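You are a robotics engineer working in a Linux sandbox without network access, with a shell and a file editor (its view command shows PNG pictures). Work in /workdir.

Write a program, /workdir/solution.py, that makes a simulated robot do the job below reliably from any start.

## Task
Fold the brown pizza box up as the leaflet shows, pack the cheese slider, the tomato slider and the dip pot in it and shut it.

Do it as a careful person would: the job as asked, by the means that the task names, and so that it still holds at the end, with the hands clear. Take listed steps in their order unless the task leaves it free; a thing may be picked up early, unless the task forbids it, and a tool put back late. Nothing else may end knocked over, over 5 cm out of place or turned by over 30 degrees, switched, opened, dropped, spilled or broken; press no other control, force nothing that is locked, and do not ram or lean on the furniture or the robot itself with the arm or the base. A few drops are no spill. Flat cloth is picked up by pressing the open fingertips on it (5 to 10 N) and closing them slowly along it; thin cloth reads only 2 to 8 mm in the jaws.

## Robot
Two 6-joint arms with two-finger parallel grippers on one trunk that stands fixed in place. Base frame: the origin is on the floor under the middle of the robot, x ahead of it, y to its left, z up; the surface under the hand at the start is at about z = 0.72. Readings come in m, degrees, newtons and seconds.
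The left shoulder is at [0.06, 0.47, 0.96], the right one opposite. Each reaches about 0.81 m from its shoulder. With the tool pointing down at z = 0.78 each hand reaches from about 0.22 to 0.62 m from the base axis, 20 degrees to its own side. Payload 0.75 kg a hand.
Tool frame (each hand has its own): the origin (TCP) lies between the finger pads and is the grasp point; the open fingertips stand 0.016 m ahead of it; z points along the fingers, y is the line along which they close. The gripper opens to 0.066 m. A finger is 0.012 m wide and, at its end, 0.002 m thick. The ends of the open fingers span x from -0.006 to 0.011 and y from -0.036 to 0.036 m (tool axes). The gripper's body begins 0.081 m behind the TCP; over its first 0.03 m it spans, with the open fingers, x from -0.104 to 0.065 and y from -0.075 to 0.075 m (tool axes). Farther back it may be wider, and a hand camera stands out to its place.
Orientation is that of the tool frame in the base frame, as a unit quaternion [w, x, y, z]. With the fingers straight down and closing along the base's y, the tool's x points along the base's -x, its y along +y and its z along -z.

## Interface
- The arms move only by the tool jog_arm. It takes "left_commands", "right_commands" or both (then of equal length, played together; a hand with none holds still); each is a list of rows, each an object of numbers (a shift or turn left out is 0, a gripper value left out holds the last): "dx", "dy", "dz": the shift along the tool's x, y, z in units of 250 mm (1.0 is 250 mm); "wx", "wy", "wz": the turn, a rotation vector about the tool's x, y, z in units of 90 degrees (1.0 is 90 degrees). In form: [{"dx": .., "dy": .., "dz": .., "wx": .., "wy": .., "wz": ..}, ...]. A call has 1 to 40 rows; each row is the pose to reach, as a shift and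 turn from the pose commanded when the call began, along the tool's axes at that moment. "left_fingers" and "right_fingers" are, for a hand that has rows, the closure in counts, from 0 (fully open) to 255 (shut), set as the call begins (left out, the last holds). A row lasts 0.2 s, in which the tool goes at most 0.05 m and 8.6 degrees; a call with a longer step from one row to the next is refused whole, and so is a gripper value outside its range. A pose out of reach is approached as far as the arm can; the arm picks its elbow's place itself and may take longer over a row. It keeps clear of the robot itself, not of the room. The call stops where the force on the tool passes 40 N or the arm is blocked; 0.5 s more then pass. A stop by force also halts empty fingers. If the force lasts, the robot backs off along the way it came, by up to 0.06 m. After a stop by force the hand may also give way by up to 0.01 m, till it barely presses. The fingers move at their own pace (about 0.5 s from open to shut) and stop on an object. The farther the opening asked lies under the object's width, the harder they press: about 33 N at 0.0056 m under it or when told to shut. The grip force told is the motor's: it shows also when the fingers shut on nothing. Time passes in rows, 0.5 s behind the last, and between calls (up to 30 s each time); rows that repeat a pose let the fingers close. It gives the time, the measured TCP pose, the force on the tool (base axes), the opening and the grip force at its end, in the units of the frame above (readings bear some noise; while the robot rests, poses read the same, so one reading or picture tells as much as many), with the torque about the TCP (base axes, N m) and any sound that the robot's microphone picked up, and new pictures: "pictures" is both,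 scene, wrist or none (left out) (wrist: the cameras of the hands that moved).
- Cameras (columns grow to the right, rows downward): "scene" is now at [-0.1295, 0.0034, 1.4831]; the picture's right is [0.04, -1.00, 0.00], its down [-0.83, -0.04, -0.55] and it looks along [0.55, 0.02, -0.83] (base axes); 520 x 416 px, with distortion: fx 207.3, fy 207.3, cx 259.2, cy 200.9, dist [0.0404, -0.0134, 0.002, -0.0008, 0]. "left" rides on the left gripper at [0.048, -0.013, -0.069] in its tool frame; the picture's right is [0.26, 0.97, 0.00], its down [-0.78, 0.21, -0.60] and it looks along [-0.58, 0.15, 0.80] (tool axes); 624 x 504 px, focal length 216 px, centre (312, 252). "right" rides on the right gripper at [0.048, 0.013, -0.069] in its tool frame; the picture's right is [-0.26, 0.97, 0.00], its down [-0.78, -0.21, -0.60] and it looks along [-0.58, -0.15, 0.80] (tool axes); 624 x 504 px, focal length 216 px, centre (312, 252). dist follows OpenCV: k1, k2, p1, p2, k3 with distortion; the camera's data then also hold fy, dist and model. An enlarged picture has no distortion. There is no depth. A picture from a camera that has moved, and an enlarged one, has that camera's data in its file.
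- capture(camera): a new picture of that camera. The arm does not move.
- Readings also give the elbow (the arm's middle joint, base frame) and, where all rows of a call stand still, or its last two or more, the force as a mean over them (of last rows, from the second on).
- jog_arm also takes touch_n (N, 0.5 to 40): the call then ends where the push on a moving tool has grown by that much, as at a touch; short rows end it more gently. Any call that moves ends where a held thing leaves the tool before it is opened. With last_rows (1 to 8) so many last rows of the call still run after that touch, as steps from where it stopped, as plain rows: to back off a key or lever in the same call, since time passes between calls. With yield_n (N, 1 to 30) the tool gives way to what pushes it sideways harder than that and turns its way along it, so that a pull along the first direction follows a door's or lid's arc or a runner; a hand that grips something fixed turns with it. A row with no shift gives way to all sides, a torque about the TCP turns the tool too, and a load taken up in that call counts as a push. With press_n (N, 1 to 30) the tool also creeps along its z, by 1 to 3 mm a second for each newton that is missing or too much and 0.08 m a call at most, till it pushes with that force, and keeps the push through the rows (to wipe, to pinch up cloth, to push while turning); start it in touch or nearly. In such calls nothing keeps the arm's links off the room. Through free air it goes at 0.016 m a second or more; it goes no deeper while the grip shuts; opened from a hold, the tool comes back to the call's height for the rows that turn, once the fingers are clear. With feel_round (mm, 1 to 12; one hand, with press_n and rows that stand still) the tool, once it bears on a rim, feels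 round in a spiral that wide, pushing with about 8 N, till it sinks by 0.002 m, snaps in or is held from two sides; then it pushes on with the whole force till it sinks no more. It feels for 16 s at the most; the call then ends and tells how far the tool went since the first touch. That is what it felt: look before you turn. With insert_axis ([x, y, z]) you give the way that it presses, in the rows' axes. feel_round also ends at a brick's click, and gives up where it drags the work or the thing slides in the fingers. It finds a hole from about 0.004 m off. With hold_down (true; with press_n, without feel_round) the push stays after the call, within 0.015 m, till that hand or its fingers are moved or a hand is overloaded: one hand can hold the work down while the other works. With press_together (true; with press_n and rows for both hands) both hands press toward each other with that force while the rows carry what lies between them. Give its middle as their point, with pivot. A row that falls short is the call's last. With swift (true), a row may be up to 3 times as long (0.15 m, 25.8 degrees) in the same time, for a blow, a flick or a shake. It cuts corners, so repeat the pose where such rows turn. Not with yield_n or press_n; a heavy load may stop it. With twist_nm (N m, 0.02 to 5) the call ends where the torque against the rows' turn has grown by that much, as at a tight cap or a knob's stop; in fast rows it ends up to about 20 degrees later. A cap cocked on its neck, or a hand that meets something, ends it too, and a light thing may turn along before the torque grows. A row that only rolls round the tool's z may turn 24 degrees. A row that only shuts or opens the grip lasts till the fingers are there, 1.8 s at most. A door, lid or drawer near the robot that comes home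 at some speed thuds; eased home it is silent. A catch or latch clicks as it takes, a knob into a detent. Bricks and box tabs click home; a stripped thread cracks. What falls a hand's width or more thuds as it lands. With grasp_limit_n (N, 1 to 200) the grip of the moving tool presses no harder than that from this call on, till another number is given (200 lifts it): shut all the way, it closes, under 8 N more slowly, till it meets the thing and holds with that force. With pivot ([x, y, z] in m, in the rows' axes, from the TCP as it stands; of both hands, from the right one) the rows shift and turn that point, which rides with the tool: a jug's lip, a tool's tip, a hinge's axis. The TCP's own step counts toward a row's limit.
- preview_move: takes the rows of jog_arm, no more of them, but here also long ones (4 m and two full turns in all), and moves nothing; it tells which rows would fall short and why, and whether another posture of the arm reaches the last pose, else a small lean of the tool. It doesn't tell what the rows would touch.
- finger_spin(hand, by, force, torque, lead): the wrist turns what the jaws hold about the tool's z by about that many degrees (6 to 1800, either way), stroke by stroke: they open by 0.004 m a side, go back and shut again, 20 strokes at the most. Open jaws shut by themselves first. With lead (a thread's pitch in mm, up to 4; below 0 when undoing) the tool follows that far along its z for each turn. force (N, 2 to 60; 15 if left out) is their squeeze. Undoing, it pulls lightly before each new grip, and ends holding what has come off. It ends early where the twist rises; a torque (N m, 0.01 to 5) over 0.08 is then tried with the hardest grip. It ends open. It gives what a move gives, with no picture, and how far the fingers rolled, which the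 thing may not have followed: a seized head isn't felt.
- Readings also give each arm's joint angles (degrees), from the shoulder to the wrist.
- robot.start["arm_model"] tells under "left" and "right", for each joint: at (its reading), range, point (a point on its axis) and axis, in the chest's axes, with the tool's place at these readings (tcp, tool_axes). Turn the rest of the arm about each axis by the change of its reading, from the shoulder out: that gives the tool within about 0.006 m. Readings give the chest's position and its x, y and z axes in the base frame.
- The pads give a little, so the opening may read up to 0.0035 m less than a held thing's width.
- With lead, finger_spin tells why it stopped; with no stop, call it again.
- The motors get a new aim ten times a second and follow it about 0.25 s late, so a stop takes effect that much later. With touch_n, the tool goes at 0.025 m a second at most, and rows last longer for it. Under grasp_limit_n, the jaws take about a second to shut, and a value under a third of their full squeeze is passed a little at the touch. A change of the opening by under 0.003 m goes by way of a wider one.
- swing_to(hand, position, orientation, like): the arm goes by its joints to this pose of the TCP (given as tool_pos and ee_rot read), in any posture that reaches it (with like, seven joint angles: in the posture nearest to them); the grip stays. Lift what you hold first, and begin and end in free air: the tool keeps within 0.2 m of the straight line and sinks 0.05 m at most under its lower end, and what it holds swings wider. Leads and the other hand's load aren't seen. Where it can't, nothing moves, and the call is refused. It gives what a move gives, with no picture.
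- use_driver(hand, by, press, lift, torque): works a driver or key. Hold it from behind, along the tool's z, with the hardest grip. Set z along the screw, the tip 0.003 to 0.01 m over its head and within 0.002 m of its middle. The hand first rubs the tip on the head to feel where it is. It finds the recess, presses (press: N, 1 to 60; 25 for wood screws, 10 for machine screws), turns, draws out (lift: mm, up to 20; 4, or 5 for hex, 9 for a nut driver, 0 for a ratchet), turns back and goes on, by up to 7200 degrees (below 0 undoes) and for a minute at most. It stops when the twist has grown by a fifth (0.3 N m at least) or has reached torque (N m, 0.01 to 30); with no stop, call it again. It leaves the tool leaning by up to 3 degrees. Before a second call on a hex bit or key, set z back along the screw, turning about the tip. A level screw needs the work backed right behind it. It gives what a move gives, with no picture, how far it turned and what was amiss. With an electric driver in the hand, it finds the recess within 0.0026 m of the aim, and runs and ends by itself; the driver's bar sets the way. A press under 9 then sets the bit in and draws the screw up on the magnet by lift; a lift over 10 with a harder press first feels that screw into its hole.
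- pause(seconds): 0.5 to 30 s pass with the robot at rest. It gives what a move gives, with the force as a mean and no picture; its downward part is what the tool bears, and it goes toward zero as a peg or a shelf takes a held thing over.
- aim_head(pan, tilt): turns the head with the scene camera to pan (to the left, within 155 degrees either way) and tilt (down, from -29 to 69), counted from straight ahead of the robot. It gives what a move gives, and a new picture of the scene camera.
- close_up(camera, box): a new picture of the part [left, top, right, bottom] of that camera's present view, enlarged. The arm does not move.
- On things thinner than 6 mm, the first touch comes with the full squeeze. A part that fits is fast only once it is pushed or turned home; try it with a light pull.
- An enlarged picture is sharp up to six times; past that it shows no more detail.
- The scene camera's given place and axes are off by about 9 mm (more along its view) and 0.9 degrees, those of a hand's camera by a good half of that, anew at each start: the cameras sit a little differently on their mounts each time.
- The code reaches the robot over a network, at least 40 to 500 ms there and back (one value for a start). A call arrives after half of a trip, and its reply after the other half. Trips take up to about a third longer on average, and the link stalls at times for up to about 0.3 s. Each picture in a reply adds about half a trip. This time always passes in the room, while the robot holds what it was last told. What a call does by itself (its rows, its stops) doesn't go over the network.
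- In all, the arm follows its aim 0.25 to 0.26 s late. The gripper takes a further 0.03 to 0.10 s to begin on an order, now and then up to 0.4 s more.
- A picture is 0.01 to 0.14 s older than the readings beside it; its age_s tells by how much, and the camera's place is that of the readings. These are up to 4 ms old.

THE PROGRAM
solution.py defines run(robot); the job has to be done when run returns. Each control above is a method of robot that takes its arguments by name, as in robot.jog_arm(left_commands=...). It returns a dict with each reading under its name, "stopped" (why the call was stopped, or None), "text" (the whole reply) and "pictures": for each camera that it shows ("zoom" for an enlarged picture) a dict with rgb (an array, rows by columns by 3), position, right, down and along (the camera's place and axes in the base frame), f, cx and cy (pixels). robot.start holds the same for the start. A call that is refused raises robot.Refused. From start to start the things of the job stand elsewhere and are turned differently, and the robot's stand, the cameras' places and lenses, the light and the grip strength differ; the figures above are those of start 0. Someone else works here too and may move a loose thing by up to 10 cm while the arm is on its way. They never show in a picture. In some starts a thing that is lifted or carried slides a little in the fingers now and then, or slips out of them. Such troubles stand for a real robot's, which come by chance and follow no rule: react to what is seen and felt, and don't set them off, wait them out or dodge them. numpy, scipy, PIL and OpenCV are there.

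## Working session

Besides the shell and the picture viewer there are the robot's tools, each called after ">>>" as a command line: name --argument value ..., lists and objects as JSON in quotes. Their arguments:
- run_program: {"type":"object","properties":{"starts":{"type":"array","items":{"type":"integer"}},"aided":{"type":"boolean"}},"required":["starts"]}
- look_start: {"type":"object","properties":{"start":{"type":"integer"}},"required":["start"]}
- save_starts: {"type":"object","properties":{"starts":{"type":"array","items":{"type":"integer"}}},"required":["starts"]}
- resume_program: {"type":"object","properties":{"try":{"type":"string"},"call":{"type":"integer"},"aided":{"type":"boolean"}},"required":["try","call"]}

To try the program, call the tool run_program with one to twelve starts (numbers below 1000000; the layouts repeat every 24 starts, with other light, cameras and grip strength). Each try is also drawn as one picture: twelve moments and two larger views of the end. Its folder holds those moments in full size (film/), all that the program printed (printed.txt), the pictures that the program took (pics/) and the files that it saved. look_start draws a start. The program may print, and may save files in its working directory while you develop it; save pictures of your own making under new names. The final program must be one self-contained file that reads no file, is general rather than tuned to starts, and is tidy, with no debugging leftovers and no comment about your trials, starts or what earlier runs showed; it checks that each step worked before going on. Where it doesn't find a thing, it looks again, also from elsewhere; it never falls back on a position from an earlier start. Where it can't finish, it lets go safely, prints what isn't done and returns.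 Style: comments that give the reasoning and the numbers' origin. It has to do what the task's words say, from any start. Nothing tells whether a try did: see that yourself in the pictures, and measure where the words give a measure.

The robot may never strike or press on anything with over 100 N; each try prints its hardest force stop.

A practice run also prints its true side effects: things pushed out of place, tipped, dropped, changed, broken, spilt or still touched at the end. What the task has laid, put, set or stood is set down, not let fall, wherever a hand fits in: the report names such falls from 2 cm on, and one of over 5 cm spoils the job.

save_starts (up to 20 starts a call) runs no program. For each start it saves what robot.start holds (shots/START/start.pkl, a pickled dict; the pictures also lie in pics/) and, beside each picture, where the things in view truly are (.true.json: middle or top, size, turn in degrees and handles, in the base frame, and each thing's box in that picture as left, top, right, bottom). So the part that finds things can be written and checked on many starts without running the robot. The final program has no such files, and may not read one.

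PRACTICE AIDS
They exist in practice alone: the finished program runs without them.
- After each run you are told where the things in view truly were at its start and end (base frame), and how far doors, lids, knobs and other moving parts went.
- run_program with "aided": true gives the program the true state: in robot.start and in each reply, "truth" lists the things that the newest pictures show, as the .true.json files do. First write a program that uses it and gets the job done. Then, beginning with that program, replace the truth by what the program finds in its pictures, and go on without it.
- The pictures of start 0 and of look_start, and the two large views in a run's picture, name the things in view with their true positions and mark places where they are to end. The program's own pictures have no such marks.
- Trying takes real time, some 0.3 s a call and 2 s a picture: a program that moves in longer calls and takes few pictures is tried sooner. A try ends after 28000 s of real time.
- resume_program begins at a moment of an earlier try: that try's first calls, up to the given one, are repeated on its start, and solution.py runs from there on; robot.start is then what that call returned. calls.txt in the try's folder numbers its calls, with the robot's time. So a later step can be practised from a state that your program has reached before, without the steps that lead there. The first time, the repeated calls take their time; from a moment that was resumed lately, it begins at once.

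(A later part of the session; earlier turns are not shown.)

>>> run_program --starts '[200,201,202,203,204,205,206,207,208,209,210,211]'

```text
start 200: the program ran to its end; ended at 1572 s after 643 calls; force stops 0; side effects: none; picture: runs/060_start200/film.png
truly, at the start (base frame, m): brown pizza box middle [0.366, -0.165, 0.721], turned 113.0 degrees; cheese slider middle [0.638, 0.1, 0.745], turned 139.0 degrees; brown pizza box inside top [0.364, -0.165, 0.723], turned 113.0 degrees; tomato slider middle [0.58, 0.033, 0.745], turned 179.0 degrees; dip pot middle [0.696, 0.166, 0.738], turned 139.0 degrees; brown pizza box left side middle [0.415, -0.279, 0.721], turned to 0.0 degrees (shut 90.0, open 0.0); brown pizza box back wall middle [0.256, -0.212, 0.721], turned to -0.0 degrees (shut 90.0, open 0.0); brown pizza box front wall middle [0.475, -0.117, 0.721], turned to -0.0 degrees (shut 90.0, open 0.0); brown pizza box left back ear middle [0.307, -0.325, 0.721], turned to 0.0 degrees (shut 90.0, open 0.0); brown pizza box right front ear middle [0.425, -0.004, 0.721], turned to -0.0 degrees (shut 90.0, open 0.0); brown pizza box right side middle [0.317, -0.05, 0.721], turned to 0.0 degrees (shut 90.0, open 0.0); brown pizza box left front ear middle [0.523, -0.232, 0.721], turned to -0.0 degrees (shut 90.0, open 0.0); brown pizza box wall top middle [0.504, -0.105, 0.721], turned to -0.0 degrees (shut 90.0, open 0.0); brown pizza box right back ear middle [0.209, -0.097, 0.721], turned to 0.0 degrees (shut 90.0, open 0.0); brown pizza box inner wall middle [0.532, -0.093, 0.721], turned to -0.0 degrees (shut 90.0, open 0.0); brown pizza box lid middle [0.151, -0.257, 0.721], turned to 0.0 degrees (shut 90.0, open 0.0)
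truly, at the end (base frame, m): brown pizza box middle [0.362, -0.093, 0.721], turned 159.0 degrees; brown pizza box inside top [0.361, -0.095, 0.723], turned 159.0 degrees; brown pizza box back wall middle [0.328, -0.18, 0.749], turned to 87.7 degrees (shut 90.0, open 0.0); pizza box leaflet middle [0.517, -0.469, 0.853], turned -139.0 degrees; brown pizza box right back ear middle [0.267, -0.151, 0.749], turned to 89.5 degrees (shut 90.0, open 0.0); brown pizza box lid middle [0.359, -0.1, 0.776], turned to 92.3 degrees (shut 90.0, open 0.0); brown pizza box left lid wing middle [0.445, -0.13, 0.755], turned to 92.0 degrees (shut 90.0, open 0.0); brown pizza box left side middle [0.452, -0.129, 0.749], turned to 89.4 degrees (shut 90.0, open 0.0); brown pizza box right lid wing middle [0.276, -0.064, 0.755], turned to 93.0 degrees (shut 90.0, open 0.0); brown pizza box right side middle [0.272, -0.058, 0.749], turned to 90.3 degrees (shut 90.0, open 0.0)
truly, parts that move: brown pizza box left side turns from 90 (shut) to 0 (open) degrees: 0 at the start, 0 to 147.2 on the way, 89.4 at the end; brown pizza box back wall turns from 90 (shut) to 0 (open) degrees: -0 at the start, -0.3 to 90.5 on the way, 87.7 at the end; brown pizza box front wall turns from 90 (shut) to 0 (open) degrees: -0 at the start, -1.4 to 90.6 on the way, 89.6 at the end; brown pizza box left back ear turns from 90 (shut) to 0 (open) degrees: 0 at the start, -28.9 to 156.4 on the way, 89.5 at the end; brown pizza box right front ear turns from 90 (shut) to 0 (open) degrees: -0 at the start, -38.8 to 157.1 on the way, 89.6 at the end; brown pizza box right side turns from 90 (shut) to 0 (open) degrees: 0 at the start, -0.1 to 149.4 on the way, 90.3 at the end; brown pizza box left front ear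 turns from 90 (shut) to 0 (open) degrees: -0 at the start, -28.9 to 155.5 on the way, 89.6 at the end; brown pizza box wall top turns from 90 (shut) to 0 (open) degrees: -0 at the start, -0.2 to 97 on the way, 80.7 at the end
Trouble on the way to fold the flap: the edge slipped off the finger
The box is folded, packed and shut.

start 201: the program ran to its end; ended at 1251 s after 571 calls; force stops 0; side effects: none; picture: runs/060_start201/film.png
truly, at the start (base frame, m): brown pizza box middle [0.315, -0.225, 0.721], turned 133.0 degrees; cheese slider middle [0.521, 0.11, 0.745], turned -14.0 degrees; brown pizza box inside top [0.314, -0.227, 0.723], turned 133.0 degrees; tomato slider middle [0.542, 0.195, 0.745], turned 26.0 degrees; dip pot middle [0.501, 0.024, 0.738], turned -14.0 degrees; brown pizza box front wall middle [0.402, -0.144, 0.721], turned to -0.0 degrees (shut 90.0, open 0.0); brown pizza box left side middle [0.4, -0.316, 0.721], turned to 0.0 degrees (shut 90.0, open 0.0); brown pizza box wall top middle [0.424, -0.123, 0.721], turned to -0.0 degrees (shut 90.0, open 0.0); brown pizza box left front ear middle [0.485, -0.236, 0.721], turned to -0.0 degrees (shut 90.0, open 0.0); brown pizza box right side middle [0.23, -0.135, 0.721], turned to 0.0 degrees (shut 90.0, open 0.0); brown pizza box back wall middle [0.228, -0.307, 0.721], turned to -0.0 degrees (shut 90.0, open 0.0); brown pizza box inner wall middle [0.447, -0.102, 0.721], turned to -0.0 degrees (shut 90.0, open 0.0); brown pizza box right front ear middle [0.316, -0.055, 0.721], turned to -0.0 degrees (shut 90.0, open 0.0); brown pizza box left back ear middle [0.314, -0.396, 0.721], turned to 0.0 degrees (shut 90.0, open 0.0); order tray middle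 [0.521, 0.11, 0.724], turned -14.0 degrees; pizza box leaflet middle [0.453, -0.529, 0.853], turned -132.0 degrees
truly, at the end (base frame, m): brown pizza box middle [0.362, -0.101, 0.721], turned 160.0 degrees; brown pizza box inside top [0.361, -0.103, 0.723], turned 160.0 degrees; pizza box leaflet middle [0.453, -0.529, 0.853], turned -132.0 degrees; brown pizza box back wall middle [0.33, -0.188, 0.749], turned to 87.7 degrees (shut 90.0, open 0.0); brown pizza box right back ear middle [0.268, -0.161, 0.749], turned to 89.7 degrees (shut 90.0, open 0.0); brown pizza box lid middle [0.359, -0.108, 0.776], turned to 92.3 degrees (shut 90.0, open 0.0); brown pizza box left lid wing middle [0.446, -0.136, 0.755], turned to 91.9 degrees (shut 90.0, open 0.0); brown pizza box left side middle [0.453, -0.134, 0.749], turned to 89.3 degrees (shut 90.0, open 0.0); brown pizza box right lid wing middle [0.276, -0.074, 0.755], turned to 96.4 degrees (shut 90.0, open 0.0); brown pizza box right side middle [0.271, -0.068, 0.749], turned to 89.5 degrees (shut 90.0, open 0.0); tool head leaflet middle [0.481, -0.554, 1.493], turned -135.0 degrees
truly, parts that move: brown pizza box front wall turns from 90 (shut) to 0 (open) degrees: -0 at the start, -3.7 to 91.1 on the way, 89.5 at the end; brown pizza box left side turns from 90 (shut) to 0 (open) degrees: 0 at the start, 0 to 143.4 on the way, 89.3 at the end; brown pizza box wall top turns from 90 (shut) to 0 (open) degrees: -0 at the start, -0.4 to 96.4 on the way, 84.9 at the end; brown pizza box left front ear turns from 90 (shut) to 0 (open) degrees: -0 at the start, -19.7 to 156.1 on the way, 89.6 at the end; brown pizza box right side turns from 90 (shut) to 0 (open) degrees: 0 at the start, -0.1 to 147.5 on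 the way, 89.5 at the end; brown pizza box back wall turns from 90 (shut) to 0 (open) degrees: -0 at the start, -0.7 to 90.5 on the way, 87.7 at the end; brown pizza box inner wall turns from 90 (shut) to 0 (open) degrees: -0 at the start, -0 to 106.2 on the way, 94.4 at the end; brown pizza box right front ear turns from 90 (shut) to 0 (open) degrees: -0 at the start, -30.6 to 155.3 on the way, 89.6 at the end
Trouble on the way to fold the side-: the edge slipped off the finger
Trouble on the way to fold the side-: the edge slipped off the finger
The box is folded, packed and shut.

start 202: the program ran to its end; ended at 928 s after 367 calls; force stops 0; side effects: none; picture: runs/060_start202/film.png
truly, at the start (base frame, m): brown pizza box middle [0.413, -0.24, 0.721], turned 119.0 degrees; cheese slider middle [0.517, 0.159, 0.745], turned -43.0 degrees; brown pizza box inside top [0.411, -0.241, 0.723], turned 119.0 degrees; tomato slider middle [0.577, 0.223, 0.745], turned -3.0 degrees; dip pot middle [0.457, 0.095, 0.738], turned -43.0 degrees; brown pizza box right side middle [0.353, -0.131, 0.721], turned to 0.0 degrees (shut 90.0, open 0.0); brown pizza box right front ear middle [0.456, -0.075, 0.721], turned to -0.0 degrees (shut 90.0, open 0.0); brown pizza box front wall middle [0.518, -0.183, 0.721], turned to -0.0 degrees (shut 90.0, open 0.0); brown pizza box right back ear middle [0.25, -0.188, 0.721], turned to 0.0 degrees (shut 90.0, open 0.0); brown pizza box wall top middle [0.545, -0.168, 0.721], turned to -0.0 degrees (shut 90.0, open 0.0); brown pizza box inner wall middle [0.571, -0.153, 0.721], turned to -0.0 degrees (shut 90.0, open 0.0); brown pizza box back wall middle [0.308, -0.298, 0.721], turned to -0.0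 degrees (shut 90.0, open 0.0); order tray middle [0.517, 0.159, 0.724], turned -43.0 degrees; brown pizza box left side middle [0.473, -0.349, 0.721], turned to 0.0 degrees (shut 90.0, open 0.0); brown pizza box left front ear middle [0.576, -0.292, 0.721], turned to -0.0 degrees (shut 90.0, open 0.0); brown pizza box left back ear middle [0.37, -0.405, 0.721], turned to 0.0 degrees (shut 90.0, open 0.0)
truly, at the end (base frame, m): brown pizza box middle [0.511, -0.026, 0.732], turned 128.0 degrees; cheese slider middle [0.517, 0.159, 0.745], turned -43.0 degrees; brown pizza box inside top [0.51, -0.028, 0.733], turned 128.0 degrees; tomato slider middle [0.577, 0.223, 0.745], turned -3.0 degrees; dip pot middle [0.457, 0.095, 0.738], turned -43.0 degrees; brown pizza box lid flap middle [0.262, -0.224, 0.83], turned to 0.2 degrees (shut 90.0, open 0.0); brown pizza box left lid wing middle [0.409, -0.247, 0.796], turned to 35.6 degrees (shut 90.0, open 0.0); brown pizza box lid middle [0.34, -0.162, 0.783], turned to -1.4 degrees (shut 90.0, open 0.0); pizza box leaflet middle [0.559, -0.507, 0.853], turned -137.0 degrees; brown pizza box right lid wing middle [0.267, -0.075, 0.785], turned to 1.1 degrees (shut 90.0, open 0.0); brown pizza box left back ear middle [0.481, -0.135, 0.749], turned to 90.0 degrees (shut 90.0, open 0.0); brown pizza box back wall middle [0.42, -0.098, 0.734], turned to 33.0 degrees (shut 90.0, open 0.0)
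truly, parts that move: brown pizza box right side turns from 90 (shut) to 0 (open) degrees: 0 at the start, -0.1 to 147.6 on the way, 90.8 at the end; brown pizza box right front ear turns from 90 (shut) to 0 (open) degrees: -0 at the start, -31.2 to 156.1 on the way, 89.6 at the end; brown pizza box front wall turns from 90 (shut) to 0 (open) degrees: -0 at the start, -2.5 to 90.5 on the way, 89.6 at the end; brown pizza box right back ear turns from 90 (shut) to 0 (open) degrees: 0 at the start, -31.2 to 157.6 on the way, 90 at the end; brown pizza box wall top turns from 90 (shut) to 0 (open) degrees: -0 at the start, -0.2 to 97.5 on the way, 80.8 at the end; brown pizza box inner wall turns from 90 (shut) to 0 (open) degrees: -0 at the start, -0.1 to 109.3 on the way, 98.3 at the end; brown pizza box back wall turns from 90 (shut) to 0 (open) degrees: -0 at the start, -0.5 to 90.5 on the way, 33 at the end; brown pizza box left side turns from 90 (shut) to 0 (open) degrees: 0 at the start, 0 to 147.5 on the way, 90.7 at the end
Looking again: the left camera cannot get a look at the blank
Trouble on the way to slide the box: the left hand fell short
Trouble on the way to fold the side+: the edge slipped off the finger
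Trouble on the way to fold the wing-: the edge slipped off the finger
Stopped: the box is not to be made out in the pictures. Not done: fold the wings and the flap in; put the box on its base; pack the sliders and the dip pot; shut the lid.

start 203: the program ran to its end; ended at 1594 s after 742 calls; force stops 1, the hardest at 40 N; side effects: none; picture: runs/060_start203/film.png
truly, at the start (base frame, m): brown pizza box middle [0.292, -0.18, 0.721], turned 160.0 degrees; cheese slider middle [0.552, 0.069, 0.745], turned -6.0 degrees; brown pizza box inside top [0.291, -0.182, 0.723], turned 160.0 degrees; tomato slider middle [0.562, 0.156, 0.745], turned 34.0 degrees; dip pot middle [0.543, -0.019, 0.738], turned -6.0 degrees; brown pizza box left side middle [0.409, -0.223, 0.721], turned to 0.0 degrees (shut 90.0, open 0.0); brown pizza box left front ear middle [0.449, -0.113, 0.721], turned to -0.0 degrees (shut 90.0, open 0.0); brown pizza box front wall middle [0.333, -0.069, 0.721], turned to -0.0 degrees (shut 90.0, open 0.0); brown pizza box left back ear middle [0.368, -0.334, 0.721], turned to 0.0 degrees (shut 90.0, open 0.0); brown pizza box back wall middle [0.251, -0.292, 0.721], turned to -0.0 degrees (shut 90.0, open 0.0); brown pizza box wall top middle [0.344, -0.04, 0.721], turned to -0.0 degrees (shut 90.0, open 0.0); brown pizza box inner wall middle [0.354, -0.011, 0.721], turned to -0.0 degrees (shut 90.0, open 0.0); brown pizza box right front ear middle [0.216, -0.027, 0.721], turned to -0.0 degrees (shut 90.0, open 0.0); order tray middle [0.552, 0.069, 0.724], turned -6.0 degrees; brown pizza box left lid wing middle [0.317, -0.442, 0.721], turned to 0.0 degrees (shut 90.0, open 0.0); brown pizza box lid middle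 [0.212, -0.399, 0.721], turned to 0.0 degrees (shut 90.0, open 0.0)
truly, at the end (base frame, m): brown pizza box middle [0.359, -0.104, 0.721], turned 163.0 degrees; pizza box leaflet middle [0.442, -0.526, 0.853], turned -134.0 degrees; brown pizza box back wall middle [0.333, -0.193, 0.749], turned to 87.7 degrees (shut 90.0, open 0.0); brown pizza box lid middle [0.357, -0.111, 0.777], turned to 92.0 degrees (shut 90.0, open 0.0); brown pizza box left lid wing middle [0.446, -0.134, 0.755], turned to 89.9 degrees (shut 90.0, open 0.0); brown pizza box right lid wing middle [0.271, -0.081, 0.755], turned to 93.1 degrees (shut 90.0, open 0.0); brown pizza box left side middle [0.452, -0.132, 0.749], turned to 89.3 degrees (shut 90.0, open 0.0); brown pizza box right side middle [0.266, -0.076, 0.749], turned to 89.5 degrees (shut 90.0, open 0.0); tool head leaflet middle [0.481, -0.554, 1.493], turned -135.0 degrees
truly, parts that move: brown pizza box left side turns from 90 (shut) to 0 (open) degrees: 0 at the start, 0 to 145.5 on the way, 89.3 at the end; brown pizza box left front ear turns from 90 (shut) to 0 (open) degrees: -0 at the start, -25.5 to 156.7 on the way, 89.6 at the end; brown pizza box front wall turns from 90 (shut) to 0 (open) degrees: -0 at the start, -2.1 to 90.6 on the way, 89.6 at the end; brown pizza box left back ear turns from 90 (shut) to 0 (open) degrees: 0 at the start, -25.4 to 155.3 on the way, 89.5 at the end; brown pizza box back wall turns from 90 (shut) to 0 (open) degrees: -0 at the start, -0.2 to 90.5 on the way, 87.7 at the end; brown pizza box wall top turns from 90 (shut) to 0 (open) degrees: -0 at the start, -0.3 to 97.3 on the way, 80.1 at the end; brown pizza box inner wall turns from 90 (shut) to 0 (open) degrees: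 -0 at the start, -0 to 110.3 on the way, 99 at the end; brown pizza box right front ear turns from 90 (shut) to 0 (open) degrees: -0 at the start, -33.3 to 155.2 on the way, 89.6 at the end
Trouble on the way to fold the side-: the edge slipped off the finger
Trouble on the way to fold the side-: the edge slipped off the finger
Trouble on the way to fold the side+: the edge slipped off the finger
Trouble on the way to fold the side+: the edge slipped off the finger
Trouble on the way to fold the wing+: the edge slipped off the finger
Trouble on the way to fold the wing+: the edge slipped off the finger
Trouble on the way to fold the wing+: the edge slipped off the finger
Trouble on the way to fold the wing+: the edge slipped off the finger
Trouble on the way to fold the wing+: the edge slipped off the finger
Trouble on the way to shut the lid: stopped in row 4 (right hand): the force on the tool passed its limit at 40 N (the readings are from after the stop); the commanded pose is now the measured one
The box is folded, packed and shut.

start 204: the program ran to its end; ended at 1366 s after 529 calls; force stops 0; side effects: none; picture: runs/060_start204/film.png
truly, at the start (base frame, m): brown pizza box middle [0.381, -0.203, 0.721], turned 123.0 degrees; cheese slider middle [0.552, 0.136, 0.745], turned 160.0 degrees; brown pizza box inside top [0.379, -0.204, 0.723], turned 123.0 degrees; tomato slider middle [0.522, 0.053, 0.745], turned -160.0 degrees; dip pot middle [0.583, 0.218, 0.738], turned 160.0 degrees; brown pizza box left side middle [0.448, -0.308, 0.721], turned to 0.0 degrees (shut 90.0, open 0.0); brown pizza box left front ear middle [0.547, -0.245, 0.721], turned to -0.0 degrees (shut 90.0, open 0.0); order tray middle [0.552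, 0.136, 0.724], turned 160.0 degrees; brown pizza box front wall middle [0.481, -0.139, 0.721], turned to -0.0 degrees (shut 90.0, open 0.0); brown pizza box left back ear middle [0.348, -0.371, 0.721], turned to 0.0 degrees (shut 90.0, open 0.0); brown pizza box wall top middle [0.507, -0.123, 0.721], turned to -0.0 degrees (shut 90.0, open 0.0); brown pizza box back wall middle [0.28, -0.267, 0.721], turned to -0.0 degrees (shut 90.0, open 0.0); brown pizza box right front ear middle [0.413, -0.036, 0.721], turned to -0.0 degrees (shut 90.0, open 0.0); brown pizza box inner wall middle [0.533, -0.106, 0.721], turned to -0.0 degrees (shut 90.0, open 0.0); pizza box leaflet middle [0.482, -0.514, 0.853], turned -132.0 degrees; brown pizza box right side middle [0.314, -0.099, 0.721], turned to 0.0 degrees (shut 90.0, open 0.0)
truly, at the end (base frame, m): brown pizza box middle [0.364, -0.104, 0.721], turned 158.0 degrees; brown pizza box inside top [0.364, -0.106, 0.723], turned 158.0 degrees; pizza box leaflet middle [0.482, -0.514, 0.853], turned -132.0 degrees; brown pizza box back wall middle [0.329, -0.19, 0.749], turned to 87.7 degrees (shut 90.0, open 0.0); brown pizza box right back ear middle [0.268, -0.16, 0.749], turned to 89.5 degrees (shut 90.0, open 0.0); brown pizza box lid middle [0.362, -0.111, 0.776], turned to 92.7 degrees (shut 90.0, open 0.0); brown pizza box left lid wing middle [0.448, -0.143, 0.754], turned to 89.6 degrees (shut 90.0, open 0.0); brown pizza box left side middle [0.454, -0.141, 0.749], turned to 89.5 degrees (shut 90.0, open 0.0); brown pizza box right lid wing middle [0.279, -0.073, 0.754], turned to 92.8 degrees (shut 90.0, open 0.0); brown pizza box right side middle [0.275, -0.067, 0.749], turned to 90.0 degrees (shut 90.0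, open 0.0)
truly, parts that move: brown pizza box left side turns from 90 (shut) to 0 (open) degrees: 0 at the start, 0 to 145 on the way, 89.5 at the end; brown pizza box left front ear turns from 90 (shut) to 0 (open) degrees: -0 at the start, -20.2 to 155.6 on the way, 89.6 at the end; brown pizza box front wall turns from 90 (shut) to 0 (open) degrees: -0 at the start, -1.4 to 90.7 on the way, 89.5 at the end; brown pizza box left back ear turns from 90 (shut) to 0 (open) degrees: 0 at the start, -20.5 to 155.7 on the way, 89.6 at the end; brown pizza box wall top turns from 90 (shut) to 0 (open) degrees: -0 at the start, -0.2 to 98.1 on the way, 81.7 at the end; brown pizza box back wall turns from 90 (shut) to 0 (open) degrees: -0 at the start, -0.5 to 90.5 on the way, 87.7 at the end; brown pizza box right front ear turns from 90 (shut) to 0 (open) degrees: -0 at the start, -35 to 154.7 on the way, 89.6 at the end; brown pizza box inner wall turns from 90 (shut) to 0 (open) degrees: -0 at the start, -0 to 109.6 on the way, 97.4 at the end
The box is folded, packed and shut.

start 205: the program ran to its end; ended at 1342 s after 566 calls; force stops 0; side effects: none; picture: runs/060_start205/film.png
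truly, at the start (base frame, m): brown pizza box middle [0.405, -0.178, 0.721], turned 127.0 degrees; cheese slider middle [0.607, 0.176, 0.745], turned -29.0 degrees; brown pizza box inside top [0.404, -0.179, 0.723], turned 127.0 degrees; tomato slider middle [0.65, 0.253, 0.745], turned 11.0 degrees; dip pot middle [0.564, 0.099, 0.738], turned -29.0 degrees; brown pizza box right side middle [0.331, -0.079, 0.721], turned to 0.0 degrees (shut 90.0, open 0.0); order tray middle [0.607, 0.176, 0.724], turned -29.0 degrees; brown pizza box right back ear middle [0.237, -0.149, 0.721], turned to 0.0 degrees (shut 90.0, open 0.0); brown pizza box right front ear middle [0.425, -0.009, 0.721], turned to -0.0 degrees (shut 90.0, open 0.0); brown pizza box back wall middle [0.309, -0.25, 0.721], turned to -0.0 degrees (shut 90.0, open 0.0); brown pizza box right lid wing middle [0.147, -0.229, 0.721], turned to 0.0 degrees (shut 90.0, open 0.0); brown pizza box front wall middle [0.501, -0.107, 0.721], turned to -0.0 degrees (shut 90.0, open 0.0); brown pizza box wall top middle [0.525, -0.089, 0.721], turned to -0.0 degrees (shut 90.0, open 0.0); brown pizza box lid middle [0.218, -0.318, 0.721], turned to 0.0 degrees (shut 90.0, open 0.0); brown pizza box inner wall middle [0.55, -0.07, 0.721], turned to -0.0 degrees (shut 90.0, open 0.0); brown pizza box left side middle [0.479, -0.278, 0.721], turned to 0.0 degrees (shut 90.0, open 0.0)
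truly, at the end (base frame, m): brown pizza box middle [0.37, -0.1, 0.721], turned 159.0 degrees; brown pizza box inside top [0.369, -0.101, 0.723], turned 159.0 degrees; pizza box leaflet middle [0.51, -0.444, 0.853], turned -141.0 degrees; brown pizza box back wall middle [0.337, -0.186, 0.749], turned to 88.6 degrees (shut 90.0, open 0.0); brown pizza box right back ear middle [0.275, -0.158, 0.749], turned to 89.6 degrees (shut 90.0, open 0.0); brown pizza box lid middle [0.368, -0.106, 0.775], turned to 92.5 degrees (shut 90.0, open 0.0); brown pizza box left lid wing middle [0.453, -0.135, 0.753], turned to 94.1 degrees (shut 90.0, open 0.0); brown pizza box left side middle [0.46, -0.134, 0.749], turned to 89.4 degrees (shut 90.0, open 0.0); brown pizza box right lid wing middle [0.284, -0.07, 0.753], turned to 94.1 degrees (shut 90.0, open 0.0); brown pizza box right side middle [0.279, -0.065, 0.749], turned to 89.7 degrees (shut 90.0, open 0.0)
truly, parts that move: brown pizza box right side turns from 90 (shut) to 0 (open) degrees: 0 at the start, 0 to 147.6 on the way, 89.7 at the end; brown pizza box right back ear turns from 90 (shut) to 0 (open) degrees: 0 at the start, -30.8 to 156.2 on the way, 89.6 at the end; brown pizza box right front ear turns from 90 (shut) to 0 (open) degrees: -0 at the start, -30.8 to 155.6 on the way, 89.6 at the end; brown pizza box back wall turns from 90 (shut) to 0 (open) degrees: -0 at the start, -0.9 to 90.5 on the way, 88.6 at the end; brown pizza box right lid wing turns from 90 (shut) to 0 (open) degrees: 0 at the start, 0 to 158.7 on the way, 94.1 at the end; brown pizza box front wall turns from 90 (shut) to 0 (open) degrees: -0 at the start, -1.3 to 90.6 on the way, 89.6 at the end; brown pizza box wall top turns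 from 90 (shut) to 0 (open) degrees: -0 at the start, -0.3 to 97.4 on the way, 81.3 at the end; brown pizza box lid turns from 90 (shut) to 0 (open) degrees: 0 at the start, -4.2 to 92.5 on the way, 92.5 at the end
The box is folded, packed and shut.

start 206: the program ran to its end; ended at 1176 s after 528 calls; force stops 0; side effects: none; picture: runs/060_start206/film.png
truly, at the start (base frame, m): brown pizza box middle [0.328, -0.164, 0.721], turned 140.0 degrees; cheese slider middle [0.629, 0.132, 0.745], turned -31.0 degrees; brown pizza box inside top [0.327, -0.165, 0.723], turned 140.0 degrees; tomato slider middle [0.673, 0.208, 0.745], turned 9.0 degrees; dip pot middle [0.584, 0.056, 0.738], turned -31.0 degrees; brown pizza box front wall middle [0.405, -0.073, 0.721], turned to -0.0 degrees (shut 90.0, open 0.0); brown pizza box left side middle [0.423, -0.244, 0.721], turned to 0.0 degrees (shut 90.0, open 0.0); brown pizza box wall top middle [0.425, -0.049, 0.721], turned to -0.0 degrees (shut 90.0, open 0.0); brown pizza box left front ear middle [0.498, -0.154, 0.721], turned to -0.0 degrees (shut 90.0, open 0.0); brown pizza box inner wall middle [0.444, -0.026, 0.721], turned to -0.0 degrees (shut 90.0, open 0.0); brown pizza box right side middle [0.233, -0.084, 0.721], turned to 0.0 degrees (shut 90.0, open 0.0); brown pizza box right front ear middle [0.309, 0.006, 0.721], turned to -0.0 degrees (shut 90.0, open 0.0); brown pizza box back wall middle [0.251, -0.255, 0.721], turned to -0.0 degrees (shut 90.0, open 0.0); brown pizza box left back ear middle [0.346, -0.334, 0.721], turned to 0.0 degrees (shut 90.0, open 0.0); pizza box leaflet middle [0.519, -0.452, 0.853], turned -132.0 degrees; brown pizza box lid middle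 [0.177, -0.342, 0.721], turned to 0.0 degrees (shut 90.0, open 0.0)
truly, at the end (base frame, m): brown pizza box middle [0.36, -0.112, 0.721], turned 155.0 degrees; brown pizza box inside top [0.359, -0.114, 0.723], turned 155.0 degrees; pizza box leaflet middle [0.519, -0.452, 0.853], turned -132.0 degrees; brown pizza box back wall middle [0.322, -0.196, 0.749], turned to 89.1 degrees (shut 90.0, open 0.0); brown pizza box right back ear middle [0.262, -0.165, 0.749], turned to 89.6 degrees (shut 90.0, open 0.0); brown pizza box lid middle [0.358, -0.118, 0.773], turned to 93.1 degrees (shut 90.0, open 0.0); brown pizza box left lid wing middle [0.44, -0.153, 0.752], turned to 97.9 degrees (shut 90.0, open 0.0); brown pizza box left side middle [0.448, -0.153, 0.749], turned to 89.5 degrees (shut 90.0, open 0.0); brown pizza box right lid wing middle [0.278, -0.078, 0.752], turned to 98.9 degrees (shut 90.0, open 0.0); brown pizza box right side middle [0.272, -0.072, 0.749], turned to 89.8 degrees (shut 90.0, open 0.0); brown pizza box wall top middle [0.397, -0.032, 0.777], turned to 82.5 degrees (shut 90.0, open 0.0)
truly, parts that move: brown pizza box front wall turns from 90 (shut) to 0 (open) degrees: -0 at the start, -0.7 to 90.9 on the way, 89.5 at the end; brown pizza box left side turns from 90 (shut) to 0 (open) degrees: 0 at the start, 0 to 146.5 on the way, 89.5 at the end; brown pizza box wall top turns from 90 (shut) to 0 (open) degrees: -0 at the start, -0.3 to 97.4 on the way, 82.5 at the end; brown pizza box left front ear turns from 90 (shut) to 0 (open) degrees: -0 at the start, -27.9 to 157.2 on the way, 89.6 at the end; brown pizza box inner wall turns from 90 (shut) to 0 (open) degrees: -0 at the start, -0 to 109.2 on the way, 96.7 at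 the end; brown pizza box right side turns from 90 (shut) to 0 (open) degrees: 0 at the start, 0 to 149.7 on the way, 89.8 at the end; brown pizza box right front ear turns from 90 (shut) to 0 (open) degrees: -0 at the start, -40 to 156 on the way, 89.6 at the end; brown pizza box back wall turns from 90 (shut) to 0 (open) degrees: -0 at the start, -0.1 to 90.5 on the way, 89.1 at the end
The box is folded, packed and shut.

start 207: the program ran to its end; ended at 1285 s after 530 calls; force stops 0; side effects: none; picture: runs/060_start207/film.png
truly, at the start (base frame, m): brown pizza box middle [0.373, -0.154, 0.721], turned 130.0 degrees; cheese slider middle [0.592, 0.201, 0.745], turned -19.0 degrees; brown pizza box inside top [0.372, -0.156, 0.723], turned 130.0 degrees; tomato slider middle [0.622, 0.284, 0.745], turned 21.0 degrees; dip pot middle [0.563, 0.118, 0.738], turned -19.0 degrees; brown pizza box right side middle [0.293, -0.06, 0.721], turned to 0.0 degrees (shut 90.0, open 0.0); brown pizza box back wall middle [0.282, -0.232, 0.721], turned to -0.0 degrees (shut 90.0, open 0.0); brown pizza box right back ear middle [0.203, -0.136, 0.721], turned to 0.0 degrees (shut 90.0, open 0.0); brown pizza box front wall middle [0.464, -0.077, 0.721], turned to -0.0 degrees (shut 90.0, open 0.0); brown pizza box right front ear middle [0.382, 0.016, 0.721], turned to -0.0 degrees (shut 90.0, open 0.0); brown pizza box left side middle [0.453, -0.249, 0.721], turned to 0.0 degrees (shut 90.0, open 0.0); brown pizza box wall top middle [0.487, -0.057, 0.721], turned to -0.0 degrees (shut 90.0, open 0.0); brown pizza box left back ear middle [0.364, -0.325, 0.721], turned to 0.0 degrees (shut 90.0, open 0.0); brown pizza box inner wall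 middle [0.511, -0.038, 0.721], turned to -0.0 degrees (shut 90.0, open 0.0); brown pizza box left front ear middle [0.543, -0.173, 0.721], turned to -0.0 degrees (shut 90.0, open 0.0); brown pizza box lid middle [0.195, -0.306, 0.721], turned to 0.0 degrees (shut 90.0, open 0.0)
truly, at the end (base frame, m): brown pizza box middle [0.373, -0.101, 0.721], turned 158.0 degrees; brown pizza box inside top [0.373, -0.102, 0.723], turned 158.0 degrees; brown pizza box back wall middle [0.338, -0.187, 0.749], turned to 87.8 degrees (shut 90.0, open 0.0); pizza box leaflet middle [0.527, -0.464, 0.853], turned -132.0 degrees; brown pizza box right back ear middle [0.278, -0.157, 0.749], turned to 89.5 degrees (shut 90.0, open 0.0); brown pizza box lid middle [0.371, -0.107, 0.774], turned to 93.5 degrees (shut 90.0, open 0.0); brown pizza box left lid wing middle [0.456, -0.139, 0.753], turned to 94.3 degrees (shut 90.0, open 0.0); brown pizza box left side middle [0.463, -0.137, 0.749], turned to 89.5 degrees (shut 90.0, open 0.0); brown pizza box right lid wing middle [0.288, -0.07, 0.753], turned to 94.1 degrees (shut 90.0, open 0.0); brown pizza box right side middle [0.284, -0.064, 0.749], turned to 89.5 degrees (shut 90.0, open 0.0)
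truly, parts that move: brown pizza box right side turns from 90 (shut) to 0 (open) degrees: 0 at the start, 0 to 147 on the way, 89.5 at the end; brown pizza box back wall turns from 90 (shut) to 0 (open) degrees: -0 at the start, -0.6 to 90.5 on the way, 87.8 at the end; brown pizza box right back ear turns from 90 (shut) to 0 (open) degrees: 0 at the start, -28.2 to 157.6 on the way, 89.5 at the end; brown pizza box front wall turns from 90 (shut) to 0 (open) degrees: -0 at the start, -0.8 to 90.6 on the way, 89.6 at the end; brown pizza box right front ear turns from 90 (shut) to 0 (open) degrees: -0 at the start, -28.3 to 156.3 on the way, 89.6 at the end; brown pizza box left side turns from 90 (shut) to 0 (open) degrees: 0 at the start, 0 to 147 on the way, 89.5 at the end; brown pizza box wall top turns from 90 (shut) to 0 (open) degrees: -0 at the start, -0.3 to 96.8 on the way, 81 at the end; brown pizza box left back ear turns from 90 (shut) to 0 (open) degrees: 0 at the start, -28.1 to 157 on the way, 89.5 at the end
Trouble on the way to fold the wing+: the edge slipped off the finger
The box is folded, packed and shut.

start 208: the program ran to its end; ended at 1300 s after 591 calls; force stops 0; side effects: none; picture: runs/060_start208/film.png
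truly, at the start (base frame, m): brown pizza box middle [0.426, -0.197, 0.721], turned 129.0 degrees; cheese slider middle [0.625, 0.178, 0.745], turned -27.0 degrees; brown pizza box inside top [0.425, -0.199, 0.723], turned 129.0 degrees; tomato slider middle [0.665, 0.256, 0.745], turned 13.0 degrees; dip pot middle [0.585, 0.1, 0.738], turned -27.0 degrees; brown pizza box right side middle [0.348, -0.101, 0.721], turned to 0.0 degrees (shut 90.0, open 0.0); brown pizza box right back ear middle [0.257, -0.175, 0.721], turned to 0.0 degrees (shut 90.0, open 0.0); brown pizza box right front ear middle [0.44, -0.027, 0.721], turned to -0.0 degrees (shut 90.0, open 0.0); brown pizza box back wall middle [0.333, -0.272, 0.721], turned to -0.0 degrees (shut 90.0, open 0.0); brown pizza box front wall middle [0.519, -0.123, 0.721], turned to -0.0 degrees (shut 90.0, open 0.0); brown pizza box wall top middle [0.543, -0.103, 0.721], turned to -0.0 degrees (shut 90.0, open 0.0); brown pizza box right lid wing middle [0.171, -0.258, 0.721], turned to 0.0 degrees (shut 90.0, open 0.0); brown pizza box inner wall middle [0.567, -0.084, 0.721], turned to -0.0 degrees (shut 90.0, open 0.0); brown pizza box lid middle [0.245, -0.344, 0.721], turned to 0.0 degrees (shut 90.0, open 0.0); brown pizza box left side middle [0.504, -0.294, 0.721], turned to 0.0 degrees (shut 90.0, open 0.0); brown pizza box left back ear middle [0.413, -0.368, 0.721], turned to 0.0 degrees (shut 90.0, open 0.0)
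truly, at the end (base frame, m): brown pizza box middle [0.366, -0.096, 0.721], turned 160.0 degrees; brown pizza box inside top [0.366, -0.097, 0.723], turned 160.0 degrees; pizza box leaflet middle [0.515, -0.478, 0.853], turned -136.0 degrees; brown pizza box back wall middle [0.334, -0.183, 0.749], turned to 87.7 degrees (shut 90.0, open 0.0); brown pizza box right back ear middle [0.272, -0.155, 0.749], turned to 89.9 degrees (shut 90.0, open 0.0); brown pizza box lid middle [0.364, -0.102, 0.777], turned to 92.0 degrees (shut 90.0, open 0.0); brown pizza box left lid wing middle [0.449, -0.13, 0.755], turned to 94.8 degrees (shut 90.0, open 0.0); brown pizza box left side middle [0.457, -0.129, 0.749], turned to 89.3 degrees (shut 90.0, open 0.0); brown pizza box right lid wing middle [0.28, -0.067, 0.755], turned to 94.8 degrees (shut 90.0, open 0.0); brown pizza box right side middle [0.275, -0.062, 0.749], turned to 89.6 degrees (shut 90.0, open 0.0)
truly, parts that move: brown pizza box right side turns from 90 (shut) to 0 (open) degrees: 0 at the start, -0.1 to 148.5 on the way, 89.6 at the end; brown pizza box right back ear turns from 90 (shut) to 0 (open) degrees: 0 at the start, -34.8 to 155.8 on the way, 89.9 at the end; brown pizza box right front ear turns from 90 (shut) to 0 (open) degrees: -0 at the start, -34.8 to 154.4 on the way, 89.6 at the end; brown pizza box back wall turns from 90 (shut) to 0 (open) degrees: -0 at the start, -0.3 to 90.5 on the way, 87.7 at the end; brown pizza box front wall turns from 90 (shut) to 0 (open) degrees: -0 at the start, -2 to 90.9 on the way, 89.6 at the end; brown pizza box wall top turns from 90 (shut) to 0 (open) degrees: -0 at the start, -0.4 to 97 on the way, 81.1 at the end; brown pizza box right lid wing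 turns from 90 (shut) to 0 (open) degrees: 0 at the start, 0 to 159.6 on the way, 94.8 at the end; brown pizza box inner wall turns from 90 (shut) to 0 (open) degrees: -0 at the start, -0 to 109.6 on the way, 98.1 at the end
Trouble on the way to fold the side-: the edge slipped off the finger
Trouble on the way to fold the side+: the edge slipped off the finger
Trouble on the way to fold the wing-: the edge slipped off the finger
The box is folded, packed and shut.

start 209: the program ran to its end; ended at 1260 s after 567 calls; force stops 0; side effects: none; picture: runs/060_start209/film.png
truly, at the start (base frame, m): brown pizza box middle [0.284, -0.236, 0.721], turned 104.0 degrees; cheese slider middle [0.489, 0.07, 0.745], turned -109.0 degrees; brown pizza box inside top [0.282, -0.236, 0.723], turned 104.0 degrees; tomato slider middle [0.572, 0.041, 0.745], turned -69.0 degrees; dip pot middle [0.406, 0.098, 0.738], turned -109.0 degrees; brown pizza box front wall middle [0.4, -0.208, 0.721], turned to -0.0 degrees (shut 90.0, open 0.0); brown pizza box wall top middle [0.43, -0.201, 0.721], turned to -0.0 degrees (shut 90.0, open 0.0); brown pizza box left front ear middle [0.427, -0.329, 0.721], turned to -0.0 degrees (shut 90.0, open 0.0); brown pizza box left side middle [0.313, -0.357, 0.721], turned to 0.0 degrees (shut 90.0, open 0.0); order tray middle [0.489, 0.07, 0.724], turned -109.0 degrees; brown pizza box inner wall middle [0.459, -0.194, 0.721], turned to -0.0 degrees (shut 90.0, open 0.0); brown pizza box right front ear middle [0.369, -0.088, 0.721], turned to -0.0 degrees (shut 90.0, open 0.0); brown pizza box right side middle [0.255, -0.115, 0.721], turned to 0.0 degrees (shut 90.0, open 0.0); brown pizza box back wall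 middle [0.168, -0.264, 0.721], turned to -0.0 degrees (shut 90.0, open 0.0); brown pizza box left back ear middle [0.199, -0.384, 0.721], turned to 0.0 degrees (shut 90.0, open 0.0); pizza box leaflet middle [0.473, -0.544, 0.853], turned -132.0 degrees
truly, at the end (base frame, m): brown pizza box middle [0.359, -0.095, 0.721], turned 159.0 degrees; brown pizza box inside top [0.359, -0.097, 0.723], turned 159.0 degrees; brown pizza box back wall middle [0.327, -0.182, 0.749], turned to 87.7 degrees (shut 90.0, open 0.0); pizza box leaflet middle [0.473, -0.544, 0.853], turned -132.0 degrees; brown pizza box right back ear middle [0.265, -0.154, 0.749], turned to 89.5 degrees (shut 90.0, open 0.0); brown pizza box lid middle [0.357, -0.102, 0.776], turned to 92.4 degrees (shut 90.0, open 0.0); brown pizza box left lid wing middle [0.443, -0.13, 0.755], turned to 93.3 degrees (shut 90.0, open 0.0); brown pizza box left side middle [0.45, -0.129, 0.749], turned to 89.4 degrees (shut 90.0, open 0.0); brown pizza box right lid wing middle [0.274, -0.067, 0.755], turned to 94.7 degrees (shut 90.0, open 0.0); brown pizza box right side middle [0.269, -0.061, 0.749], turned to 89.7 degrees (shut 90.0, open 0.0)
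truly, parts that move: brown pizza box front wall turns from 90 (shut) to 0 (open) degrees: -0 at the start, -1.7 to 90.7 on the way, 89.5 at the end; brown pizza box wall top turns from 90 (shut) to 0 (open) degrees: -0 at the start, -0.5 to 97.1 on the way, 82 at the end; brown pizza box left front ear turns from 90 (shut) to 0 (open) degrees: -0 at the start, -27 to 156.1 on the way, 89.6 at the end; brown pizza box left side turns from 90 (shut) to 0 (open) degrees: 0 at the start, -0.1 to 146 on the way, 89.4 at the end; brown pizza box inner wall turns from 90 (shut) to 0 (open) degrees: -0 at the start, -0 to 109.3 on the way, 97.1 at the end; brown pizza box right front ear turns from 90 (shut) to 0 (open) degrees: -0 at the start, -37.2 to 154.3 on the way, 89.6 at the end; brown pizza box right side turns from 90 (shut) to 0 (open) degrees: 0 at the start, -0.1 to 149 on the way, 89.7 at the end; brown pizza box back wall turns from 90 (shut) to 0 (open) degrees: -0 at the start, -0.5 to 90.4 on the way, 87.7 at the end
Trouble on the way to fold the side-: the edge slipped off the finger
Trouble on the way to fold the side-: the edge slipped off the finger
The box is folded, packed and shut.

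start 210: the program ran to its end; ended at 1318 s after 549 calls; force stops 0; side effects: none; picture: runs/060_start210/film.png
truly, at the start (base frame, m): brown pizza box middle [0.352, -0.179, 0.721], turned 110.0 degrees; cheese slider middle [0.612, 0.164, 0.745], turned -73.0 degrees; brown pizza box inside top [0.351, -0.179, 0.723], turned 110.0 degrees; tomato slider middle [0.696, 0.19, 0.745], turned -33.0 degrees; dip pot middle [0.528, 0.137, 0.738], turned -73.0 degrees; brown pizza box left side middle [0.395, -0.295, 0.721], turned to 0.0 degrees (shut 90.0, open 0.0); brown pizza box front wall middle [0.465, -0.138, 0.721], turned to -0.0 degrees (shut 90.0, open 0.0); brown pizza box back wall middle [0.24, -0.219, 0.721], turned to -0.0 degrees (shut 90.0, open 0.0); brown pizza box right front ear middle [0.421, -0.022, 0.721], turned to -0.0 degrees (shut 90.0, open 0.0); brown pizza box wall top middle [0.494, -0.127, 0.721], turned to -0.0 degrees (shut 90.0, open 0.0); brown pizza box left front ear middle [0.505, -0.255, 0.721], turned to -0.0 degrees (shut 90.0, open 0.0); brown pizza box right side middle [0.31, -0.062, 0.721], turned to 0.0 degrees (shut 90.0, open 0.0); brown pizza box left back ear middle [0.284, -0.335, 0.721], turned to 0.0 degrees (shut 90.0, open 0.0); brown pizza box inner wall middle [0.522, -0.117, 0.721], turned to -0.0 degrees (shut 90.0, open 0.0); pizza box leaflet middle [0.495, -0.443, 0.853], turned -135.0 degrees; brown pizza box lid middle [0.133, -0.258, 0.721], turned to 0.0 degrees (shut 90.0, open 0.0)
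truly, at the end (base frame, m): brown pizza box middle [0.354, -0.105, 0.721], turned 154.0 degrees; brown pizza box inside top [0.353, -0.107, 0.723], turned 154.0 degrees; pizza box leaflet middle [0.495, -0.443, 0.853], turned -135.0 degrees; brown pizza box back wall middle [0.314, -0.189, 0.749], turned to 87.8 degrees (shut 90.0, open 0.0); brown pizza box right back ear middle [0.255, -0.156, 0.749], turned to 89.5 degrees (shut 90.0, open 0.0); brown pizza box lid middle [0.351, -0.111, 0.774], turned to 93.7 degrees (shut 90.0, open 0.0); brown pizza box left lid wing middle [0.434, -0.148, 0.753], turned to 92.9 degrees (shut 90.0, open 0.0); brown pizza box left side middle [0.441, -0.147, 0.749], turned to 89.7 degrees (shut 90.0, open 0.0); brown pizza box right lid wing middle [0.271, -0.07, 0.753], turned to 95.9 degrees (shut 90.0, open 0.0); brown pizza box right side middle [0.267, -0.063, 0.749], turned to 89.8 degrees (shut 90.0, open 0.0); brown pizza box wall top middle [0.392, -0.025, 0.777], turned to 81.4 degrees (shut 90.0, open 0.0)
truly, parts that move: brown pizza box left side turns from 90 (shut) to 0 (open) degrees: 0 at the start, 0 to 147.4 on the way, 89.7 at the end; brown pizza box front wall turns from 90 (shut) to 0 (open) degrees: -0 at the start, -0.9 to 90.8 on the way, 89.6 at the end; brown pizza box back wall turns from 90 (shut) to 0 (open) degrees: -0 at the start, -0.5 to 90.5 on the way, 87.8 at the end; brown pizza box right front ear turns from 90 (shut) to 0 (open) degrees: -0 at the start, -34.6 to 156 on the way, 89.6 at the end; brown pizza box wall top turns from 90 (shut) to 0 (open) degrees: -0 at the start, -0.2 to 97.4 on the way, 81.4 at the end; brown pizza box left front ear turns from 90 (shut) to 0 (open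) degrees: -0 at the start, -30.1 to 154.2 on the way, 89.6 at the end; brown pizza box right side turns from 90 (shut) to 0 (open) degrees: 0 at the start, -0.1 to 148.4 on the way, 89.8 at the end; brown pizza box left back ear turns from 90 (shut) to 0 (open) degrees: 0 at the start, -30.1 to 157.3 on the way, 89.5 at the end
Trouble on the way to fold the wing+: the edge slipped off the finger
The box is folded, packed and shut.

start 211: the program ran to its end; ended at 1359 s after 615 calls; force stops 0; side effects: none; picture: runs/060_start211/film.png
truly, at the start (base frame, m): brown pizza box middle [0.352, -0.226, 0.721], turned 101.0 degrees; cheese slider middle [0.491, 0.144, 0.745], turned -32.0 degrees; brown pizza box inside top [0.35, -0.226, 0.723], turned 101.0 degrees; tomato slider middle [0.537, 0.219, 0.745], turned 8.0 degrees; dip pot middle [0.445, 0.069, 0.738], turned -32.0 degrees; brown pizza box right side middle [0.329, -0.104, 0.721], turned to 0.0 degrees (shut 90.0, open 0.0); brown pizza box right front ear middle [0.444, -0.082, 0.721], turned to -0.0 degrees (shut 90.0, open 0.0); brown pizza box front wall middle [0.469, -0.204, 0.721], turned to -0.0 degrees (shut 90.0, open 0.0); brown pizza box wall top middle [0.5, -0.198, 0.721], turned to 0.0 degrees (shut 90.0, open 0.0); brown pizza box inner wall middle [0.529, -0.192, 0.721], turned to 0.0 degrees (shut 90.0, open 0.0); brown pizza box right back ear middle [0.213, -0.126, 0.721], turned to 0.0 degrees (shut 90.0, open 0.0); brown pizza box back wall middle [0.235, -0.248, 0.721], turned to -0.0 degrees (shut 90.0, open 0.0); brown pizza box left side middle [0.375, -0.348, 0.721], turned to 0.0 degrees (shut 90.0, open 0.0); brown pizza box left front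 ear middle [0.491, -0.326, 0.721], turned to -0.0 degrees (shut 90.0, open 0.0); brown pizza box left back ear middle [0.259, -0.37, 0.721], turned to 0.0 degrees (shut 90.0, open 0.0); order tray middle [0.491, 0.144, 0.724], turned -32.0 degrees
truly, at the end (base frame, m): brown pizza box middle [0.356, -0.098, 0.721], turned 161.0 degrees; brown pizza box inside top [0.355, -0.099, 0.723], turned 161.0 degrees; brown pizza box back wall middle [0.325, -0.185, 0.749], turned to 87.7 degrees (shut 90.0, open 0.0); pizza box leaflet middle [0.464, -0.538, 0.853], turned -138.0 degrees; brown pizza box lid middle [0.353, -0.104, 0.777], turned to 92.0 degrees (shut 90.0, open 0.0); brown pizza box left lid wing middle [0.44, -0.131, 0.755], turned to 93.1 degrees (shut 90.0, open 0.0); brown pizza box left side middle [0.447, -0.129, 0.749], turned to 89.4 degrees (shut 90.0, open 0.0); brown pizza box right lid wing middle [0.27, -0.071, 0.755], turned to 95.1 degrees (shut 90.0, open 0.0); order tray middle [0.464, 0.166, 0.724], turned -45.0 degrees; brown pizza box right side middle [0.265, -0.066, 0.749], turned to 90.4 degrees (shut 90.0, open 0.0)
truly, parts that move: brown pizza box right side turns from 90 (shut) to 0 (open) degrees: 0 at the start, -0.1 to 151.2 on the way, 90.4 at the end; brown pizza box right front ear turns from 90 (shut) to 0 (open) degrees: -0 at the start, -45.8 to 155.4 on the way, 89.6 at the end; brown pizza box front wall turns from 90 (shut) to 0 (open) degrees: -0 at the start, -1.3 to 90.6 on the way, 89.5 at the end; brown pizza box wall top turns from 90 (shut) to 0 (open) degrees: 0 at the start, -0.5 to 97.1 on the way, 84.4 at the end; brown pizza box inner wall turns from 90 (shut) to 0 (open) degrees: 0 at the start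, 0 to 110.6 on the way, 94.9 at the end; brown pizza box right back ear turns from 90 (shut) to 0 (open) degrees: 0 at the start, -45.7 to 155.1 on the way, 89.8 at the end; brown pizza box back wall turns from 90 (shut) to 0 (open) degrees: -0 at the start, -0.5 to 90.5 on the way, 87.7 at the end; brown pizza box left side turns from 90 (shut) to 0 (open) degrees: 0 at the start, 0 to 145.9 on the way, 89.4 at the end
Trouble on the way to fold the side-: the edge slipped off the finger
The box is folded, packed and shut.
```

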